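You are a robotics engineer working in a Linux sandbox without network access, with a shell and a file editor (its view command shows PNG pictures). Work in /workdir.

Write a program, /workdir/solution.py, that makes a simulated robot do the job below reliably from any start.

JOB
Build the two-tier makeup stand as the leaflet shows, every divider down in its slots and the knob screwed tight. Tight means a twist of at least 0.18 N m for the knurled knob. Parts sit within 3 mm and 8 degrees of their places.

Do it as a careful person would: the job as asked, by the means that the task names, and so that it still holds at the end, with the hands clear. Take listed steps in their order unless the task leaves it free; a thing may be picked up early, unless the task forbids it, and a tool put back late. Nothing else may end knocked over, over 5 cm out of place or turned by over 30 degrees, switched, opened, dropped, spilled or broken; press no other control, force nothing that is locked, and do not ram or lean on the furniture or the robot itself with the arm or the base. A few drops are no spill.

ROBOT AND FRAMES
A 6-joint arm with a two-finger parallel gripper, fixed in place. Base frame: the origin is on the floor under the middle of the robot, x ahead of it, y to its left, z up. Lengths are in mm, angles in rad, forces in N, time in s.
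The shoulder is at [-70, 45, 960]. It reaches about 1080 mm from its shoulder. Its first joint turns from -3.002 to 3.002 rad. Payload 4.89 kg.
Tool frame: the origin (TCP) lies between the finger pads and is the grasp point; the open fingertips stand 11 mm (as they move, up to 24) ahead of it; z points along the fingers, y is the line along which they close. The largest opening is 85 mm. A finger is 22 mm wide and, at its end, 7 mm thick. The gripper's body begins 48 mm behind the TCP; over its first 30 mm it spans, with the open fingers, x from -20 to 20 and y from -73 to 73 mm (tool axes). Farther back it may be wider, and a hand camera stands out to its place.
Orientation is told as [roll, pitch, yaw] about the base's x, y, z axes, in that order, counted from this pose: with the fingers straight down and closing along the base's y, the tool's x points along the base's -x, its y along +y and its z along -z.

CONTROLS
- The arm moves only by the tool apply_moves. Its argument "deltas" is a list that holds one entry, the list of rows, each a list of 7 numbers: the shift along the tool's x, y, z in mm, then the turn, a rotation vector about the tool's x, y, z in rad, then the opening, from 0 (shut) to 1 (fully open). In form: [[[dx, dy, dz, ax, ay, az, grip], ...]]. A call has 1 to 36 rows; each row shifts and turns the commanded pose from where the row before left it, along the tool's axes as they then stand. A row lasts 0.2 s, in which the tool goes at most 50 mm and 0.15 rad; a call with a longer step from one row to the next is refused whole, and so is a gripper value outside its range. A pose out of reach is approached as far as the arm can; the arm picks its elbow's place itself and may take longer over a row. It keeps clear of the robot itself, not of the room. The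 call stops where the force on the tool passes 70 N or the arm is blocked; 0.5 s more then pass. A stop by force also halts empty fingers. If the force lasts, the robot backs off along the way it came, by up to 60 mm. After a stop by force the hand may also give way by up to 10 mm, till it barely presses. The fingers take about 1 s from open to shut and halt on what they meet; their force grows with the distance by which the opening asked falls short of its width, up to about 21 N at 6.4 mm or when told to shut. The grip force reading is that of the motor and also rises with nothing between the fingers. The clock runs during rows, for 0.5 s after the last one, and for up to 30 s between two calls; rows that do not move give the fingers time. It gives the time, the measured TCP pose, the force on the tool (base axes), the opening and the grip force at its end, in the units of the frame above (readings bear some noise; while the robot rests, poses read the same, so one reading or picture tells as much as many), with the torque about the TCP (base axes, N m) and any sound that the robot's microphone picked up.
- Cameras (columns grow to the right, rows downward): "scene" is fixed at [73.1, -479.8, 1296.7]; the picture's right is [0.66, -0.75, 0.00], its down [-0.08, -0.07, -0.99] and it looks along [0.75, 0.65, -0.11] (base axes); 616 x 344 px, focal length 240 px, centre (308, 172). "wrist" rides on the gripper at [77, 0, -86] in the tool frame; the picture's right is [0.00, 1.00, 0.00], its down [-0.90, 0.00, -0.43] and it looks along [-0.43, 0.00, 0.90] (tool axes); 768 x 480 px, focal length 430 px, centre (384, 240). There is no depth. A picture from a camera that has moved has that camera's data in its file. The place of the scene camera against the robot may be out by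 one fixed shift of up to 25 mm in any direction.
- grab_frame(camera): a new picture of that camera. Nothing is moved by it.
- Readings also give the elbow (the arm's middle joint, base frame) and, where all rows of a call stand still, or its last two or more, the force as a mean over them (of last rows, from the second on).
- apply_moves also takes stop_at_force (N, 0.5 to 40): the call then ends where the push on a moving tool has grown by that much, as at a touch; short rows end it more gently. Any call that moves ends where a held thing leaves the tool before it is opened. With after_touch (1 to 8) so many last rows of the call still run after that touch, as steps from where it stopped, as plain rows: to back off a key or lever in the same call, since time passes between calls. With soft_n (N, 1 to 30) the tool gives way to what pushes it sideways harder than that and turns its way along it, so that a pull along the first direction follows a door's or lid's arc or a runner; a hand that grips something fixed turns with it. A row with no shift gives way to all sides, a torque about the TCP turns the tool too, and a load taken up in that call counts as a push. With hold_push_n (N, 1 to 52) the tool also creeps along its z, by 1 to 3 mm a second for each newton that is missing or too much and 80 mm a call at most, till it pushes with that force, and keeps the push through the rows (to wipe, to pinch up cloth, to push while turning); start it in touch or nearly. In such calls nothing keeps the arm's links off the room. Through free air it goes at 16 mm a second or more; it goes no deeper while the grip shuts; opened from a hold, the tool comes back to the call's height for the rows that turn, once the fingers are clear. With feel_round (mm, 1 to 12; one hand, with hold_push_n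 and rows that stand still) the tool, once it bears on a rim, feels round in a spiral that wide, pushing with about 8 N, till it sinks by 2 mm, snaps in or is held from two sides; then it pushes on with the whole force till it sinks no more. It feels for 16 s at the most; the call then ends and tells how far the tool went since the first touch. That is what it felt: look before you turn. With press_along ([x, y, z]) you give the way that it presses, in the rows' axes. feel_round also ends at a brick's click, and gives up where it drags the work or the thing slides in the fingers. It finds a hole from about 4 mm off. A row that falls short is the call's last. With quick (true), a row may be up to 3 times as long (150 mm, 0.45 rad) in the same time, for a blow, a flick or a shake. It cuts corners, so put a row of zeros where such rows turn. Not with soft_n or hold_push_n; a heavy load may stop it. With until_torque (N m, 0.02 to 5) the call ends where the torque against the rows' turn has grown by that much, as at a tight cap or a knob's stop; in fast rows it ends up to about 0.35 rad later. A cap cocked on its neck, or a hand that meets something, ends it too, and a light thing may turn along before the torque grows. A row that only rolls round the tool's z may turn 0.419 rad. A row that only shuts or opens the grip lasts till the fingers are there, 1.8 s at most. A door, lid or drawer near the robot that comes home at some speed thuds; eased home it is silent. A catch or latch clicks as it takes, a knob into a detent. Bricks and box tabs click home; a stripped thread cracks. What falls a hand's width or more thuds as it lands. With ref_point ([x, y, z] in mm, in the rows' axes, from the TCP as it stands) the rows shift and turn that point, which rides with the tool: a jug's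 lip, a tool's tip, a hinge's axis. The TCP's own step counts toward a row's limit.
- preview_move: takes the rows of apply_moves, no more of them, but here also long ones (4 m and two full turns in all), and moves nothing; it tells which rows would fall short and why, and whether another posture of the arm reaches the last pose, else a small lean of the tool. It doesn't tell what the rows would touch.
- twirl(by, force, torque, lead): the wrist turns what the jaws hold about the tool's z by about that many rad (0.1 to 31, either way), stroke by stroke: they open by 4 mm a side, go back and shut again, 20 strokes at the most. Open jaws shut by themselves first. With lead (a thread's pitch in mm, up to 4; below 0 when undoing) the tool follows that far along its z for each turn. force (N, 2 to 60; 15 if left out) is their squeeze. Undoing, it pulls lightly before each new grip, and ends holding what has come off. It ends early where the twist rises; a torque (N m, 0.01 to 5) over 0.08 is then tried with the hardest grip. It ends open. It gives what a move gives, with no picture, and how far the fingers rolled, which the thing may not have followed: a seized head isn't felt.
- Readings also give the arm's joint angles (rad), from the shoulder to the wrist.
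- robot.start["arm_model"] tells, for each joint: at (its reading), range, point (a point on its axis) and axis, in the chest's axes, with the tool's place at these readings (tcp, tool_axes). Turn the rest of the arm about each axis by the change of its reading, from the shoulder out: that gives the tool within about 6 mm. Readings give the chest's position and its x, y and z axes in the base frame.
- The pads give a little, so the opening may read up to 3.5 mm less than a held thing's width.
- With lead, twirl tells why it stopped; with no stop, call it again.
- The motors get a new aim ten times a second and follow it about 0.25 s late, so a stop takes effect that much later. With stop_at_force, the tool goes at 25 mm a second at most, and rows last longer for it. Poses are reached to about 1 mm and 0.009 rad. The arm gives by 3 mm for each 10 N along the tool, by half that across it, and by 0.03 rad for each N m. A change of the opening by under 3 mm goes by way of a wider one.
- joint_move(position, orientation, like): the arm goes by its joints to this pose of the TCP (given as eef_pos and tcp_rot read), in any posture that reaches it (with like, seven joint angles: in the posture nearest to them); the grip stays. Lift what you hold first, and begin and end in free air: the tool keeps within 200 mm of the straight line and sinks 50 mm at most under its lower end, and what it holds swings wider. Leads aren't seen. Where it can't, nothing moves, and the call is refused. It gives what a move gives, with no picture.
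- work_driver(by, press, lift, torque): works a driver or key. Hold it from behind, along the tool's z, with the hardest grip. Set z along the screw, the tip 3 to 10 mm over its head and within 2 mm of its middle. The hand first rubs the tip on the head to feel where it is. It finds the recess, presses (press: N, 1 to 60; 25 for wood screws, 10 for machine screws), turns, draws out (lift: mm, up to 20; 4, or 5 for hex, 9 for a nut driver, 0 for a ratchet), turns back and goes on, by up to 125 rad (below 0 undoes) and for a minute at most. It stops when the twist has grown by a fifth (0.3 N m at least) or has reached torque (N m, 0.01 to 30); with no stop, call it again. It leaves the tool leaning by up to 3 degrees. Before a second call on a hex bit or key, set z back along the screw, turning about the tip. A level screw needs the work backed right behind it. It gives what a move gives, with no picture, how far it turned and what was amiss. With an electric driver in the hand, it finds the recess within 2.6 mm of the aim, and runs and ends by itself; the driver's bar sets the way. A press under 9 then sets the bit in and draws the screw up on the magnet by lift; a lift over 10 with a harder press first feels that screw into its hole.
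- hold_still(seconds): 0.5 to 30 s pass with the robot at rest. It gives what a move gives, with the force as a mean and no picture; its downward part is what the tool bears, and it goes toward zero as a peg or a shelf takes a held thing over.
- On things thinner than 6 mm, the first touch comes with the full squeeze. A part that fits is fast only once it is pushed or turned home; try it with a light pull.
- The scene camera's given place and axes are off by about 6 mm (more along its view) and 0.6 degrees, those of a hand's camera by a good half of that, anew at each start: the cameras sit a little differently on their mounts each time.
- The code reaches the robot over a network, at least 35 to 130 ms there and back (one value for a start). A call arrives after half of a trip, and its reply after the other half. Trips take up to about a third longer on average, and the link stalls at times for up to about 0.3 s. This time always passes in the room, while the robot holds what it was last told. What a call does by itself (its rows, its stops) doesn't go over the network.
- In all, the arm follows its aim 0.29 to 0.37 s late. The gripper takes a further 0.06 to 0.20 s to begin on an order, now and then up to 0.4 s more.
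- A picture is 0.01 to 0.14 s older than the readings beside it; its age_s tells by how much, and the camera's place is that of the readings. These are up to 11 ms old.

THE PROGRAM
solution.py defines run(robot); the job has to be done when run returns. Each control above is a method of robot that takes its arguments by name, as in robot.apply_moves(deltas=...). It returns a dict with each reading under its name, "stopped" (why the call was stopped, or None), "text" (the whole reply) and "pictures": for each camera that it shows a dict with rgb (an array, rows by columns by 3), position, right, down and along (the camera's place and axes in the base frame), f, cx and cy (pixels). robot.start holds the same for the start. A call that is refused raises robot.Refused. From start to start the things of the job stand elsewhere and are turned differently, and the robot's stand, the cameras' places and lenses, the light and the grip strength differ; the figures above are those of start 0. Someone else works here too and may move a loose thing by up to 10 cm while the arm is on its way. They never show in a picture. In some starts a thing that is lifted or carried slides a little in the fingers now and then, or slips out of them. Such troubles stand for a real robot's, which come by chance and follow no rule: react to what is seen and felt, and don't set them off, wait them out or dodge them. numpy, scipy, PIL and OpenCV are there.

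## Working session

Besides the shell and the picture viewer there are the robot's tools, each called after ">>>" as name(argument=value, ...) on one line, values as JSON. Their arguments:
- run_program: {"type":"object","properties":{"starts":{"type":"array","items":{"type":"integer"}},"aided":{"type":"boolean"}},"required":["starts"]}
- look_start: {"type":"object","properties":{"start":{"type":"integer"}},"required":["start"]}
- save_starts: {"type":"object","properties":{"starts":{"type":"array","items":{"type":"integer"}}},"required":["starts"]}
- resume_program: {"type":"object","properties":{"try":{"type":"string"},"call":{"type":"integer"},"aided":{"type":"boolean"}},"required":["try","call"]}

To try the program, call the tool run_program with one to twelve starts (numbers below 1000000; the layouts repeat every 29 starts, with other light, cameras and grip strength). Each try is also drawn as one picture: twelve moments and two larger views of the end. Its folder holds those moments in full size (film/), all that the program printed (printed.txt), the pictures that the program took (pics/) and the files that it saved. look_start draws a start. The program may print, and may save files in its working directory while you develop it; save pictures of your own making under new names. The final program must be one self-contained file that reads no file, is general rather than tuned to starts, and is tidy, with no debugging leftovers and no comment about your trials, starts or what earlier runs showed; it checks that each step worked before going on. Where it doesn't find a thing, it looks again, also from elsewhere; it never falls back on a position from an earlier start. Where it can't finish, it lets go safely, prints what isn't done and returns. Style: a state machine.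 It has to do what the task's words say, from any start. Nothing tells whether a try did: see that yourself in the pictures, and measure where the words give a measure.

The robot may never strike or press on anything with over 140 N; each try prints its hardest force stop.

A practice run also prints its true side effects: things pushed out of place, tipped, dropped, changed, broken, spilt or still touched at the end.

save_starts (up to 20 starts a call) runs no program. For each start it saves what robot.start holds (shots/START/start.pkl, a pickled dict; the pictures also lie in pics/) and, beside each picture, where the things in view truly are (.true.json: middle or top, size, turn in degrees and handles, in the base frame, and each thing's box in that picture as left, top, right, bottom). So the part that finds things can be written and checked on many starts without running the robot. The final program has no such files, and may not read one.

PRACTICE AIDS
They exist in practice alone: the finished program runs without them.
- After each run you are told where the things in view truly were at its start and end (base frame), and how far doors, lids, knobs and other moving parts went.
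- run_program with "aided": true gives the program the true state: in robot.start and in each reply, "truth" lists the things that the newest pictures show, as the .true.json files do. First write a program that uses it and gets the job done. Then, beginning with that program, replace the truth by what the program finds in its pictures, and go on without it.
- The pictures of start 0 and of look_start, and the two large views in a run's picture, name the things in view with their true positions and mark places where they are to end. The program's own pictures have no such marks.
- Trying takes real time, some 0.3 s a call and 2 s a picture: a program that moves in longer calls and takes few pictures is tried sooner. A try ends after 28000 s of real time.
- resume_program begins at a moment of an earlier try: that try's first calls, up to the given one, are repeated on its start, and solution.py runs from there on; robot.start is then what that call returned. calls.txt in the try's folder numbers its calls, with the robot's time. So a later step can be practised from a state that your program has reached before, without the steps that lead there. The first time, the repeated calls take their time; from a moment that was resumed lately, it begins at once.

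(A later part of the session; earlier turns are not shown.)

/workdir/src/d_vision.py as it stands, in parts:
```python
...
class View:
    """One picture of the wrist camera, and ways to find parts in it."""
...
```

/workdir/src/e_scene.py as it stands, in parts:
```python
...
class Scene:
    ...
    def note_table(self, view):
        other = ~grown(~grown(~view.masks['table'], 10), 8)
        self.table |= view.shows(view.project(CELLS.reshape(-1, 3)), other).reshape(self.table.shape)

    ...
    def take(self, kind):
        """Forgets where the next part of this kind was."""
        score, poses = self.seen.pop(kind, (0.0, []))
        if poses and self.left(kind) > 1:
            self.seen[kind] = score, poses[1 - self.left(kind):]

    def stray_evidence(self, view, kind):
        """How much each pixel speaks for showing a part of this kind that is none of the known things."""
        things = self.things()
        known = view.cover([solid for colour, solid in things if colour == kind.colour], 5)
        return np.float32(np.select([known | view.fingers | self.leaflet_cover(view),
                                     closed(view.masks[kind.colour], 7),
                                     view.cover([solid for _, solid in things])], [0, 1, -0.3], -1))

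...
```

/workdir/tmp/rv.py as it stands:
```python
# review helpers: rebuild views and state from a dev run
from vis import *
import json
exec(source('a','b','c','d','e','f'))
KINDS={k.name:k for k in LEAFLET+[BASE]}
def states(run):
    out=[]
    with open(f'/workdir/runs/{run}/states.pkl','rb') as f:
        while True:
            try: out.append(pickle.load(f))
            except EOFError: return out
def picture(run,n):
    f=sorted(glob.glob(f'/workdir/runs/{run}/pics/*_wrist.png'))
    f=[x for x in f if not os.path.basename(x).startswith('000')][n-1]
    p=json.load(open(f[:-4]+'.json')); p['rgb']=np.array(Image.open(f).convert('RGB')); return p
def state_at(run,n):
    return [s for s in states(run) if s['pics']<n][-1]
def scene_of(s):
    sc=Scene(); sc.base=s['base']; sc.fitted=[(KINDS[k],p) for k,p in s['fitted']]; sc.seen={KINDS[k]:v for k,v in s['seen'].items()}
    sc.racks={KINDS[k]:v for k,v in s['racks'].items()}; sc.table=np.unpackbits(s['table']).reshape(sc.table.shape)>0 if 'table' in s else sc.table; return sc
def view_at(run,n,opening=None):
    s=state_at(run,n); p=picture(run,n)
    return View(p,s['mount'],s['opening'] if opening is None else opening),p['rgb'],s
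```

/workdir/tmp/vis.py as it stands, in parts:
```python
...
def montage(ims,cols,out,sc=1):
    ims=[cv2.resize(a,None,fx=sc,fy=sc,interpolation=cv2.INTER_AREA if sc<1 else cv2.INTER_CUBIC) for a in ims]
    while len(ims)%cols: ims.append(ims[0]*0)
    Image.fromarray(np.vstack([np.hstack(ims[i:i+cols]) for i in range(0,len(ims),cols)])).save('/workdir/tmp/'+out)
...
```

>>> run_program(starts=[1,7,10,13], aided=true)

```text
start 1: the program ran to its end; ended at 459 s after 240 calls; force stops 0; side effects: none; picture: runs/020_start1/film.png
truly, at the start (base frame, mm): stand base middle [550.0, 591.0, 811.0], turned 23.0 degrees; tall hub middle [284.0, 552.0, 771.0], turned 136.0 degrees; short hub middle [371.0, 468.0, 755.0], turned 83.0 degrees; upper tier middle [645.0, 307.0, 749.0], turned -33.0 degrees; tall divider middle [283.0, 753.0, 776.0], turned 25.0 degrees; tall divider middle [298.0, 720.0, 776.0], turned 25.0 degrees; tall divider middle [313.0, 687.0, 776.0], turned 25.0 degrees; tall divider middle [328.0, 655.0, 776.0], turned 25.0 degrees; short divider middle [707.0, 448.0, 766.0], turned 68.0 degrees; short divider middle [741.0, 435.0, 766.0], turned 68.0 degrees; short divider middle [774.0, 422.0, 766.0], turned 68.0 degrees; short divider middle [808.0, 409.0, 766.0], turned 68.0 degrees; top disc middle [236.0, 610.0, 744.0], turned -54.0 degrees; knurled knob middle [479.0, 813.0, 752.0], turned -62.0 degrees; divider holder middle [757.0, 428.0, 749.0], turned -22.0 degrees; divider holder middle [305.0, 704.0, 749.0], turned -65.0 degrees
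truly, at the end (base frame, mm):

start 7: the program ran to its end; ended at 2031 s after 846 calls; force stops 1, the hardest at 73 N; side effects: ms tall3 on the floor; picture: runs/020_start7/film.png
truly, at the start (base frame, mm): stand base middle [446.0, 584.0, 811.0], turned -43.0 degrees; tall hub middle [252.0, 717.0, 771.0], turned -85.0 degrees; short hub middle [537.0, 434.0, 755.0], turned 140.0 degrees; upper tier middle [636.0, 309.0, 749.0], turned 26.0 degrees; tall divider middle [254.0, 866.0, 776.0], turned 38.0 degrees; tall divider middle [276.0, 838.0, 776.0], turned 38.0 degrees; tall divider middle [298.0, 809.0, 776.0], turned 38.0 degrees; tall divider middle [321.0, 781.0, 776.0], turned 38.0 degrees; short divider middle [713.0, 544.0, 766.0], turned 32.0 degrees; short divider middle [732.0, 513.0, 766.0], turned 32.0 degrees; short divider middle [752.0, 483.0, 766.0], turned 32.0 degrees; short divider middle [771.0, 452.0, 766.0], turned 32.0 degrees; top disc middle [372.0, 906.0, 744.0], turned -150.0 degrees; knurled knob middle [282.0, 556.0, 752.0], turned 145.0 degrees
truly, at the end (base frame, mm): stand base middle [446.0, 584.0, 811.0], turned -43.0 degrees; tall hub middle [202.0, 654.0, 771.0], turned -37.0 degrees; short hub middle [537.0, 434.0, 755.0], turned 140.0 degrees; upper tier middle [636.0, 309.0, 749.0], turned 26.0 degrees; tall divider middle [254.0, 866.0, 776.0], turned 38.0 degrees; tall divider middle [276.0, 838.0, 776.0], turned 38.0 degrees; tall divider middle [298.0, 809.0, 776.0], turned 38.0 degrees; short divider middle [713.0, 544.0, 766.0], turned 32.0 degrees; short divider middle [732.0, 515.0, 766.0], turned 32.0 degrees; short divider middle [751.0, 482.0, 766.0], turned 32.0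 degrees; short divider middle [698.0, 471.0, 760.0], turned 34.0 degrees; top disc middle [372.0, 906.0, 744.0], turned -150.0 degrees; knurled knob middle [282.0, 556.0, 752.0], turned 145.0 degrees

start 10: the program ran to its end; ended at 503 s after 260 calls; force stops 0; side effects: ms tall3 on the floor; picture: runs/020_start10/film.png
truly, at the start (base frame, mm): stand base middle [488.0, 446.0, 811.0], turned -29.0 degrees; tall hub middle [294.0, 594.0, 771.0], turned 94.0 degrees; short hub middle [720.0, 404.0, 755.0], turned 7.0 degrees; upper tier middle [603.0, 215.0, 749.0], turned 8.0 degrees; tall divider middle [334.0, 738.0, 776.0], turned 40.0 degrees; tall divider middle [357.0, 710.0, 776.0], turned 40.0 degrees; tall divider middle [380.0, 682.0, 776.0], turned 40.0 degrees; tall divider middle [403.0, 655.0, 776.0], turned 40.0 degrees; short divider middle [761.0, 339.0, 766.0], turned 54.0 degrees; short divider middle [790.0, 318.0, 766.0], turned 54.0 degrees; short divider middle [819.0, 297.0, 766.0], turned 54.0 degrees; short divider middle [849.0, 276.0, 766.0], turned 54.0 degrees; top disc middle [235.0, 644.0, 744.0], turned 120.0 degrees; knurled knob middle [385.0, 573.0, 752.0], turned -66.0 degrees; divider holder middle [369.0, 696.0, 749.0], turned -50.0 degrees
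truly, at the end (base frame, mm):

start 13: the program ran to its end; ended at 370 s after 193 calls; force stops 0; side effects: none; picture: runs/020_start13/film.png
truly, at the start (base frame, mm): stand base middle [504.0, 551.0, 811.0], turned 124.0 degrees; tall hub middle [370.0, 388.0, 771.0], turned 47.0 degrees; short hub middle [334.0, 479.0, 755.0], turned -39.0 degrees; upper tier middle [661.0, 246.0, 749.0], turned -18.0 degrees; tall divider middle [210.0, 647.0, 776.0], turned 71.0 degrees; tall divider middle [244.0, 635.0, 776.0], turned 71.0 degrees; tall divider middle [278.0, 623.0, 776.0], turned 71.0 degrees; tall divider middle [312.0, 611.0, 776.0], turned 71.0 degrees; short divider middle [703.0, 425.0, 766.0], turned 43.0 degrees; short divider middle [728.0, 399.0, 766.0], turned 43.0 degrees; short divider middle [752.0, 373.0, 766.0], turned 43.0 degrees; short divider middle [777.0, 347.0, 766.0], turned 43.0 degrees; top disc middle [385.0, 719.0, 744.0], turned -8.0 degrees; knurled knob middle [165.0, 726.0, 752.0], turned 8.0 degrees; divider holder middle [740.0, 386.0, 749.0], turned -47.0 degrees; divider holder middle [261.0, 629.0, 749.0], turned -19.0 degrees
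truly, at the end (base frame, mm):
```

```bash
cd /workdir; cat > tmp/tl.sh <<'E'
#!/bin/sh
grep -E "TEST|silhouette|edges|plan|RETRIEVE|SET_DOWN|SEARCH|DROPPED|stop|CRASH|Error|heard|END|tug|WITHDRAW" $1 | sed 's/stopped in row//; s/the force on the tool changed.*//; s/  */ /g; s/array//g' | cut -c1-${2:-175}
E
for s in 13 1; do echo == $s; sh tmp/tl.sh runs/020_start$s/log.txt | head -70; done
```

```text
== 13
 62.6 #35 heard: thud
 62.6 TEST drop short divider at 192 from the base
 62.6 #35 p15 DROPPED short divider w10.2 under 902.0 F [-0.4 0.2 -0.1]
 62.6 #35 p15 SEARCH short divider w10.2 F [-0.4 0.2 -0.1]
 77.5 p19 silhouette [662.12 455.65] mid[670.1 461.3 743.6] up[-0.02 1.00 -0.05] low 740.0 err(0.1 0.3 1.6 y0.1 t90) match 0.97
 77.5 p19 edges 3 short divider mid[670.2 461.1 743.2] up[0.00 1.00 0.01] low 740.9 err(0.2 0.1 1.2 y0.0 t90) share 0.96 dz 2.2
 77.5 p19 edges 3 short divider mid[670.4 461.0 742.0] up[0.00 1.00 0.00] low 740.0 err(0.4 0.0 0.0 y0.1 t90) share 0.90 dz 0.0
 77.5 #43 p19 RETRIEVE short divider w85.1 F [-0.1 0.1 -0.8]
 77.5 plan ('width 60', ([-0.77, -0. , -0. ]), ([ 0.39, 0. , -0. ]), 'mid[512.0 352.0 742.0] up[0.00 1.00 -0.00] low 740.0 err(-158.0 -109.0 0.0 y66.5 t90)')
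 98.0 #54 p23 SET_DOWN short divider w60.2 under 757.2 F [ 0.7 0. -0.7]
 108.9 #58 stop [510.8, 351.6, 761.0] [0.0, -0.2, 0.5] 15: 
 114.0 #62 p24 SEARCH short divider w72.6 F [ 0. -0.2 -0.5]
 129.6 p28 silhouette [505.8 346.04] mid[511.5 350.8 743.3] up[-0.03 1.00 0.02] low 740.0 err(-0.5 -0.2 1.3 y-0.3 t90) match 0.99
 129.6 p28 edges 3 short divider mid[511.4 350.8 743.3] up[-0.01 1.00 0.00] low 740.9 err(-0.6 -0.2 1.3 y-0.4 t90) share 0.98 dz 1.0
 129.6 p28 edges 3 short divider mid[511.7 351.2 742.0] up[-0.00 1.00 0.00] low 740.0 err(-0.3 0.2 0.0 y-0.3 t90) share 0.87 dz 0.0
 129.6 #70 p28 RETRIEVE short divider w85.1 F [ 0. 0.3 -0.5]
 129.6 plan ('width 60', ([ 0.4 , -0.87, 0. ]), ([0.39, 0.7 , 0. ]), 'mid[512.0 352.0 760.0] up[-0.00 -0.00 -1.00] low 740.0 err(0.0 1.0 18.0 y-0.5 t90)')
 147.8 #81 p32 SET_DOWN short divider w59.8 under 757.1 F [ 0.2 -0.3 -0.5]
 159.6 #85 stop [492.7, 346.0, 768.3] [-0.4, -1.5, 0.7] 17: 
 164.6 #89 p33 SEARCH short divider w73.2 F [ 0.6 0.2 -0.7]
 181.2 p37 silhouette [513.12 354.78] mid[511.7 354.0 761.4] up[-0.05 -0.01 -1.00] low 740.1 match 0.96
 181.2 p37 edges 3 short divider mid[511.8 353.9 761.3] up[-0.00 -0.00 -1.00] low 741.3 share 0.99 dz 1.5
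 181.2 p37 edges 3 short divider mid[511.9 353.8 760.0] up[-0.00 0.00 1.00] low 740.0 share 0.95 dz 0.0
 181.2 TEST OK short divider
 202.6 #110 heard: thud
 202.6 TEST drop tall hub at 139 from the base
 202.6 #110 p41 DROPPED tall hub w44.3 under 902.0 F [-0.1 0.4 -0.4]
 202.6 #110 p41 SEARCH tall hub w44.3 F [-0.1 0.4 -0.4]
 218.4 p45 silhouette [439.02 281.37] mid[437.9 283.9 759.7] up[-0.98 0.18 -0.02] low 740.0 match 0.82
 218.4 p45 edges 3 tall hub mid[437.9 283.7 760.0] up[-0.98 0.18 -0.00] low 741.0 share 0.82 dz 1.0
 218.4 p45 edges 3 tall hub mid[437.8 283.7 759.0] up[-0.00 1.00 0.00] low 740.0 share 0.75 dz 0.0
 218.4 #118 p45 RETRIEVE tall hub w85.0 F [-0.5 0.7 -0.1]
 218.4 plan ('width 38', ([-1.13, -0.75, 0. ]), ([ 0.79, 0.82, -0. ]), 'mid[384.0 384.0 771.0] up[0.00 0.00 -1.00] low 740.0 ')
 242.4 #128 p48 SET_DOWN tall hub w37.4 under 808.9 F [-0.5 0.7 -1.4]
 254.8 #132 stop [375.7, 376.7, 782.2] [-1.2, -0.2, 1.2] 16: 
 259.8 #136 p49 SEARCH tall hub w50.6 F [-0.1 -0.3 0.1]
 275.8 p53 silhouette [391.96 394.38] mid[385.0 385.7 771.5] up[0.02 0.01 1.00] low 740.0 match 0.63
 275.8 p53 edges 3 tall hub mid[384.4 385.0 772.6] up[0.01 0.00 1.00] low 741.4 share 0.84 dz 1.5
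 275.8 p53 edges 3 tall hub mid[384.6 385.0 771.0] up[0.00 0.00 1.00] low 740.0 share 0.75 dz 0.0
 275.8 TEST OK tall hub
 296.5 #157 heard: thud
 296.5 TEST drop tall divider at 155 from the base
 296.5 #157 p57 DROPPED tall divider w10.0 under 902.0 F [-0.8 0.5 0.4]
 296.5 #157 p57 SEARCH tall divider w10.0 F [-0.8 0.5 0.4]
 311.1 p61 silhouette [348.86 592.93] mid[351.3 597.3 753.7] up[0.00 0.92 0.39] low 740.0 match 1.00
 311.1 p61 edges 3 tall divider mid[351.2 597.2 754.1] up[-0.00 0.92 0.39] low 740.6 share 0.98 dz 0.6
 311.1 #165 p61 RETRIEVE tall divider w85.1 F [-0.9 0. 0.2]
 311.1 plan ('width 82', ([-0.34, 0.12, 0. ]), ([ 0.39, -1.05, -0. ]), 'mid[704.0 64.0 770.0] up[0.00 0.00 1.00] low 740.0 ')
 334.3 #176 p65 SET_DOWN tall divider w81.9 under 781.7 F [-0.6 -0.8 -0.6]
 348.2 #181 stop [705.3, 66.2, 772.0] [0.3, -0.1, 0.7] 17: 
 353.2 #185 p66 SEARCH tall divider w85.4 F [-0.1 0.8 -0.5]
 370.4 p70 silhouette [711.94 66.85] mid[704.7 65.6 770.5] up[0.01 -0.01 -1.00] low 740.0 match 0.90
 370.4 p70 edges 3 tall divider mid[704.6 65.7 770.8] up[0.00 0.00 -1.00] low 740.8 share 0.92 dz 0.8
 370.4 p70 edges 3 tall divider mid[704.5 65.6 770.0] up[0.00 -0.00 1.00] low 740.0 share 0.88 dz 0.0
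 370.4 TEST OK tall divider
 370.4 END real 389 cpu 30 pics 70
== 1
 61.0 #33 heard: thud
 61.0 TEST drop short divider at 112 from the base
 61.0 #33 p14 DROPPED short divider w10.2 under 902.0 F [-0.2 -0.2 0. ]
 61.0 #33 p14 SEARCH short divider w10.2 F [-0.2 -0.2 0. ]
 75.9 p18 silhouette [626.69 498.36] mid[634.2 503.1 743.3] up[-0.02 1.00 0.05] low 740.0 err(0.2 0.1 1.3 y0.4 t90) match 0.95
 75.9 p18 edges 3 short divider mid[633.6 503.2 743.2] up[-0.00 1.00 -0.00] low 741.1 err(-0.4 0.2 1.2 y0.5 t90) share 0.95 dz 1.5
 75.9 p18 edges 3 short divider mid[633.8 503.6 742.0] up[-0.00 -1.00 0.00] low 740.0 err(-0.2 0.6 0.0 y0.5 t90) share 0.84 dz 0.0
 75.9 #41 p18 RETRIEVE short divider w85.1 F [ 0.6 -0.3 0.1]
 75.9 plan ('width 60', ([-0.9 , -0.88, 0. ]), ([0.39, 0.7 , 0. ]), 'mid[480.0 384.0 760.0] up[-0.00 -0.00 1.00] low 740.0 err(-154.0 -119.0 18.0 y74.5 t90)')
 97.4 #53 p22 SET_DOWN short divider w59.7 under 757.8 F [ 0.9 -0.1 -0.1]
 110.0 #57 stop [463.2, 376.4, 767.4] [-0.3, -0.3, 0.5] 18: 
 115.4 #61 p23 SEARCH short divider w72.6 F [ 0.8 0.1 -0.3]
 131.8 p27 silhouette [481.79 384.15] mid[480.8 383.8 761.0] up[0.03 -0.02 -1.00] low 740.0 match 0.95
 131.8 p27 edges 3 short divider mid[480.9 383.4 761.3] up[0.00 0.01 -1.00] low 741.3 share 0.99 dz 1.4
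 131.8 p27 edges 3 short divider mid[480.9 383.4 760.0] up[0.00 -0.00 1.00] low 740.0 share 0.92 dz 0.0
 131.8 TEST OK short divider
 150.1 #81 stop [291.9, 552.2, 967.6] [0.8, 1.0, -1.2] 7: the held thing left the tool; the commande
 151.6 TEST drop tall hub at 180 from the base
 151.6 #82 p31 DROPPED tall hub w44.4 under 902.0 F [ 0. -0.5 -0.2]
 151.6 #82 p31 SEARCH tall hub w44.4 F [ 0. -0.5 -0.2]
 167.0 p35 silhouette [326.47 552.49] mid[326.8 553.3 759.7] up[-0.96 -0.28 -0.02] low 740.0 match 0.84
 167.0 p35 edges 3 tall hub mid[325.7 553.1 760.5] up[-0.96 -0.28 -0.02] low 741.0 share 0.72 dz 1.1
 167.0 p35 edges 3 tall hub mid[326.1 553.6 759.0] up[-0.00 1.00 0.00] low 740.0 share 0.59 dz 0.0
 167.0 #90 p35 RETRIEVE tall hub w84.7 F [-0.1 -0.8 0.1]
 167.0 plan ('width 38', ([ 0.06, -0.75, -0. ]), ([ 0.79, 0.82, -0. ]), 'mid[384.0 576.0 771.0] up[0.00 -0.00 1.00] low 740.0 ')
 189.5 #99 p38 SET_DOWN tall hub w37.0 under 808.5 F [ 0.6 1.4 -1.5]
 200.9 #103 stop [376.8, 568.4, 781.9] [0.8, -0.1, 0.5] 16: 
 206.3 #107 p39 SEARCH tall hub w50.4 F [-1.1 0.8 -0.5]
 222.9 p43 silhouette [391.21 586.69] mid[385.3 577.3 771.3] up[0.01 0.01 1.00] low 740.0 match 0.50
 222.9 p43 edges 3 tall hub mid[384.9 576.8 772.0] up[0.00 0.00 1.00] low 741.0 share 0.70 dz 1.0
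 222.9 p43 edges 3 tall hub mid[385.1 577.0 771.0] up[0.00 0.00 1.00] low 740.0 share 0.62 dz 0.0
 259.9 p52 silhouette [-140.18 475.99] mid[-205.3 456.2 777.2] up[0.19 0.06 0.98] low 743.0 match -1.00
 259.9 p52 edges 3 tall hub mid[-206.4 455.4 776.7] up[0.19 0.07 0.98] low 742.5 share 0.02 dz 0.6
 277.5 p55 silhouette [-192.5 492.27] mid[83.2 821.0 766.9] up[-0.70 0.65 0.28] low 740.0 match 0.00
 277.5 p55 edges 3 tall hub mid[83.2 821.0 766.9] up[-0.70 0.65 0.28] low 740.0 share 0.00 dz 0.0
 322.0 TEST FAILED (no tall hub is to be seen) tall hub
 344.9 #181 heard: thud
 344.9 TEST drop tall divider at 131 from the base
 344.9 #181 p73 DROPPED tall divider w9.9 under 902.0 F [ 0. -0.8 0.3]
 344.9 #181 p73 SEARCH tall divider w9.9 F [ 0. -0.8 0.3]
 359.5 p77 silhouette [418.26 631.07] mid[421.7 638.2 743.0] up[-0.02 1.00 0.00] low 740.0 match 0.87
 359.5 p77 edges 3 tall divider mid[421.5 637.5 742.6] up[-0.01 1.00 -0.02] low 739.6 share 0.88 dz 1.8
 359.5 p77 edges 3 tall divider mid[421.3 637.6 742.0] up[-0.00 -1.00 0.00] low 740.0 share 0.84 dz 0.0
 359.5 #189 p77 RETRIEVE tall divider w85.1 F [0.7 0. 0.4]
 359.5 plan ('width 82', ([ 2.54, -0. , 0. ]), ([-0., -0., -0.]), 'mid[704.0 128.0 742.0] up[0.00 -1.00 -0.00] low 740.0 ')
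 373.0 #198 p80 SET_DOWN tall divider w82.1 under 757.4 F [0.7 0.2 0.1]
 387.0 #203 stop [704.9, 128.5, 753.6] [0.0, 0.2, 0.5] 16: 
 392.2 #207 p81 SEARCH tall divider w85.3 F [-0.2 -0.5 -0.8]
 408.3 p85 silhouette [694.29 126.02] mid[705.2 127.8 742.9] up[-0.02 1.00 0.01] low 740.0 match 0.65
 408.3 p85 edges 3 tall divider mid[705.0 127.5 743.5] up[-0.00 1.00 0.04] low 740.2 share 0.96 dz 2.1
 408.3 p85 edges 3 tall divider mid[704.8 127.8 742.0] up[-0.00 1.00 0.00] low 740.0 share 0.82 dz 0.0
 408.3 #215 p85 RETRIEVE tall divider w85.3 F [-0.3 0.3 0.3]
 408.3 plan ('width 82', ([ 0. , -0.87, 0. ]), ([-0. , 0.7, -0. ]), 'mid[704.0 128.0 770.0] up[0.00 -0.00 -1.00] low 740.0 ')
 425.6 #224 p88 SET_DOWN tall divider w82.1 under 757.9 F [ 0.3 0.5 -0.8]
 437.4 #228 stop [688.4, 127.9, 774.0] [-1.1, 0.2, 0.8] 17: 
 442.6 #232 p89 SEARCH tall divider w85.0 F [ 0.3 -0.9 -0.1]
 459.1 p93 silhouette [709.48 128.53] mid[702.3 127.7 770.9] up[0.02 0.01 1.00] low 740.0 match 0.85
 459.1 p93 edges 3 tall divider mid[702.3 127.5 771.0] up[0.00 0.00 1.00] low 740.9 share 0.97 dz 1.0
 459.1 p93 edges 3 tall divider mid[702.2 127.5 770.0] up[0.00 0.00 1.00] low 740.0 share 0.91 dz 0.0
 459.1 TEST OK tall divider
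 459.1 END real 471 cpu 36 pics 93
```

```bash
cd /workdir; for s in 7 10; do echo == $s; sh tmp/tl.sh runs/020_start$s/log.txt 150 | grep -v " edges \|SEARCH" | awk '/silhouette/ && ($NF<0.3){n++; next} {if(n)print "   (" n " poor candidates)"; n=0; print}' | head -60; done
```

```text
== 7
 61.5 #33 heard: thud
 61.5 TEST drop short divider at 275 from the base
 61.5 #33 p14 DROPPED short divider w10.1 under 902.0 F [-0.1 0.9 -0.3]
 76.7 p18 silhouette [694.06 469. ] mid[692.1 469.5 771.4] up[0.86 0.43 0.27] low 740.0 err(-5.9 -1.5 11.4 y3.8 t60) match 0.39
   (1 poor candidates)
 163.8 TEST FAILED (no short divider is to be seen) short divider
 181.8 #101 heard: thud
 181.8 TEST drop tall hub at 149 from the base
 181.8 #101 p45 DROPPED tall hub w44.7 under 902.0 F [-0.2 0.2 0. ]
 196.7 p49 silhouette [256.33 714.37] mid[256.4 715.5 759.0] up[-0.99 0.16 -0.00] low 740.0 err(0.4 0.5 0.0 y0.3 t90) match 0.68
 196.7 #109 p49 RETRIEVE tall hub w85.1 F [ 1.2 -0.3 0.4]
 196.7 plan ('width 38', ([-0.61, 0.63, -0. ]), ([ 0.39, -0.95, 0. ]), 'mid[224.0 640.0 771.0] up[0.00 0.00 1.00] low 740.0 err(-32.0 -75.0 12.0 y-32.
 225.6 #124 p54 SET_DOWN tall hub w37.2 under 808.8 F [ 0.3 -0.1 -1.5]
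 237.4 #128 stop [232.7, 646.3, 781.5] [-0.5, 0.2, 0.4] 17: 
 260.4 p59 silhouette [223.9 656.56] mid[221.6 642.6 771.6] up[0.02 0.03 1.00] low 740.0 err(0.6 1.6 0.6 y45.0 t0) match 0.42
   (9 poor candidates)
 418.7 p93 silhouette [373.24 342.47] mid[258.2 248.9 759.0] up[-0.47 -0.88 -0.00] low 740.0 err(37.2 -392.1 -12.0 y-19.9 t0) match 0.62
   (19 poor candidates)
 789.7 p163 silhouette [-657.39 352.49] mid[-572.1 299.7 898.4] up[-0.24 -0.40 0.88] low 862.1 err(-793.1 -341.3 127.4 y41.1 t0) match 0.60
   (2 poor candidates)
 845.4 p173 silhouette [-464.61 259.11] mid[-393.9 197.6 898.2] up[-0.06 -0.28 0.96] low 863.1 err(-614.9 -443.4 127.2 y-27.1 t0) match 0.32
 852.3 p176 silhouette [-325.24 70.82] mid[-343.4 94.3 774.4] up[0.13 0.76 0.64] low 740.0 err(-564.4 -546.7 3.4 y-24.3 t0) match 0.74
   (8 poor candidates)
1029.1 p204 silhouette [-482.65 309.38] mid[-402.1 250.8 878.3] up[-0.09 -0.03 1.00] low 845.6 err(-623.1 -390.2 107.3 y-26.7 t0) match 0.74
   (5 poor candidates)
1142.9 p225 silhouette [223.98 376.75] mid[123.9 242.0 782.2] up[-0.50 -0.83 -0.26] low 755.8 err(-97.1 -399.0 11.2 y0.9 t0) match 0.41
   (12 poor candidates)
1398.3 p271 silhouette [ 744.22 -244.07] mid[738.9 -399.9 789.7] up[-0.44 -0.72 0.53] low 757.1 err(517.9 -1040.9 18.7 y24.3 t0) match 0.34
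   (1 poor candidates)
1435.4 p278 silhouette [ 661.71 -400.44] mid[528.0 -334.5 929.4] up[0.57 0.59 0.58] low 896.0 err(307.0 -975.5 158.4 y9.0 t0) match 0.48
   (7 poor candidates)
1583.5 TEST FAILED (no tall hub is to be seen) tall hub
1609.2 #653 heard: thud
1609.2 TEST drop tall divider at 150 from the base
1609.2 #653 p308 DROPPED tall divider w10.1 under 902.0 F [0. 0.4 0.4]
1624.4 p312 silhouette [361.38 701.34] mid[366.3 711.4 742.8] up[-0.01 1.00 -0.02] low 740.0 err(0.3 0.4 0.8 y-0.1 t90) match 0.98
1624.4 #661 p312 RETRIEVE tall divider w85.3 F [ 0.3 -0.8 -0.3]
1624.4 plan ('width 82', ([ 2.22, -0. , 0. ]), ([1.18, 0. , 0. ]), 'mid[192.0 640.0 742.0] up[0.00 -1.00 0.00] low 740.0 err(-174.0 -71.0 0.0 y-59.5 t
1640.2 #670 p315 SET_DOWN tall divider w81.9 under 757.1 F [0.1 0.7 0.1]
1646.8 #671 stop [199.2, 642.4, 811.8] [-0.5, -1.0, 5.0] 26: the force on the tool passed its limit at
1649.7 #673 stop [194.0, 639.9, 794.0] [-0.1, -0.2, 1.2] 12: the held thing left the tool; the command
1651.0 #674 stop [193.6, 639.8, 794.2] [0.8, 0.4, 0.9] 4: 
1655.0 #677 heard: thud, thud
   (13 poor candidates)
2031.2 TEST FAILED (no tall divider is to be seen) tall divider
2031.2 END real 1875 cpu 201 pics 398
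== 10
 66.8 #35 heard: thud
 66.8 TEST drop short divider at 162 from the base
 66.8 #35 p15 DROPPED short divider w9.9 under 902.0 F [-0.5 -0.5 0. ]
 81.8 p19 silhouette [635.73 383. ] mid[644.9 388.8 743.3] up[0.02 1.00 0.03] low 740.0 err(0.9 0.8 1.3 y0.2 t90) match 0.99
 81.8 #43 p19 RETRIEVE short divider w85.4 F [-0.5 0.6 0.5]
 81.8 plan ('width 60', ([-0.54, 0.62, 0. ]), ([ 2.75, -0.95, 0. ]), 'mid[288.0 480.0 760.0] up[-0.00 0.00 -1.00] low 740.0 err(-356.0 92.0 18.0 y8.5 
 101.7 #54 p23 SET_DOWN short divider w59.7 under 757.7 F [-0.2 0. -0.5]
 117.4 #59 stop [269.2, 487.9, 767.1] [-0.2, 1.2, -0.1] 16: 
 141.1 p28 silhouette [288.7 480.33] mid[289.0 480.7 760.3] up[0.01 0.02 1.00] low 740.0 err(1.0 0.7 0.3 y0.7 t0) match 0.92
 141.1 TEST OK short divider
 162.9 #84 heard: thud, thud
 162.9 TEST drop tall hub at 129 from the base
 162.9 #84 p32 DROPPED tall hub w44.2 under 902.0 F [-0.5 0.2 -0.5]
 177.4 p36 silhouette [191.18 574.75] mid[193.7 575.0 760.1] up[-1.00 0.05 0.04] low 740.0 err(-0.3 0.0 1.1 y-36.3 t90) match 0.81
 177.4 #92 p36 RETRIEVE tall hub w84.7 F [-0.1 -0.1 0.1]
 177.4 plan ('width 38', ([ 2.95, -0.75, -0. ]), ([0.39, 0.82, 0. ]), 'mid[448.0 256.0 771.0] up[0.00 0.00 1.00] low 740.0 err(254.0 -319.0 12.0 y33.5
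 196.8 #103 p40 SET_DOWN tall hub w37.2 under 808.8 F [-0.1 0.4 -1.1]
 211.1 #108 stop [439.1, 251.4, 780.7] [1.0, -0.2, 0.9] 16: 
 233.1 p45 silhouette [459.36 261.07] mid[451.2 256.3 771.3] up[0.02 0.00 1.00] low 740.0 match 0.58
   (1 poor candidates)
 261.9 p53 silhouette [385.94 143.38] mid[451.5 255.0 772.2] up[-0.07 0.01 1.00] low 740.0 match 0.73
 261.9 TEST OK tall hub
 287.3 #149 heard: thud
 287.3 TEST drop tall divider at 127 from the base
 287.3 #149 p57 DROPPED tall divider w10.2 under 902.0 F [ 0. -0.2 -0.1]
 302.8 p61 silhouette [551.74 634.41] mid[563.2 647.8 743.0] up[-0.01 1.00 0.02] low 740.0 match 0.99
 302.8 #157 p61 RETRIEVE tall divider w85.1 F [ 0.7 -0.5 -0.5]
 302.8 plan ('width 60', ([-1.06, -0.75, -0. ]), ([-0.39, 0.82, -0. ]), 'mid[352.0 64.0 781.0] up[1.00 0.00 0.00] low 740.0 ')
 323.3 #167 p64 SET_DOWN tall divider w60.3 under 758.0 F [-0.4 0.2 0.1]
 426.2 #212 heard: thud
 502.9 TEST FAILED (no tall divider is to be seen) tall divider
 502.9 END real 509 cpu 36 pics 88
```

```bash
cd /workdir/tmp && cat > v22.py <<'E'
# evidence of a stray in three views: python3 v22.py run lastpic kindname [run lastpic kindname ...]
from rv import *
ims=[]
A=sys.argv[1:]
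for run,last,name in zip(A[::3],A[1::3],A[2::3]):
    kind=KINDS[name.replace('_',' ')]; last=int(last)
    s=state_at(run,last); sc=scene_of(s)
    if s['state']=='search':
        sc.take(kind)
    vs=[View(picture(run,n),s['mount'],85.3) for n in range(s['pics']+1,last+1)]
    for v in vs: sc.note_table(v)
    row1,row2=[],[]
    for v,n in zip(vs[-3:],range(last-2,last+1)):
        e=sc.stray_evidence(v,kind); rgb=picture(run,n)['rgb']
        o=(rgb*0.5).astype(np.uint8); o[e>0]=(255,255,0); o[e==0]//=2; o[...,2][e==0]=120; o[...,0][(e<0)&(e>-1)]=140
        ims+=[rgb[110:370,254:514],o[110:370,254:514]]
montage(ims,6,'m.png',0.8)
E
python3 v22.py 020_start1 43 tall_hub 020_start13 53 tall_hub 020_start1 85 tall_divider
```

```text
(no output)
```

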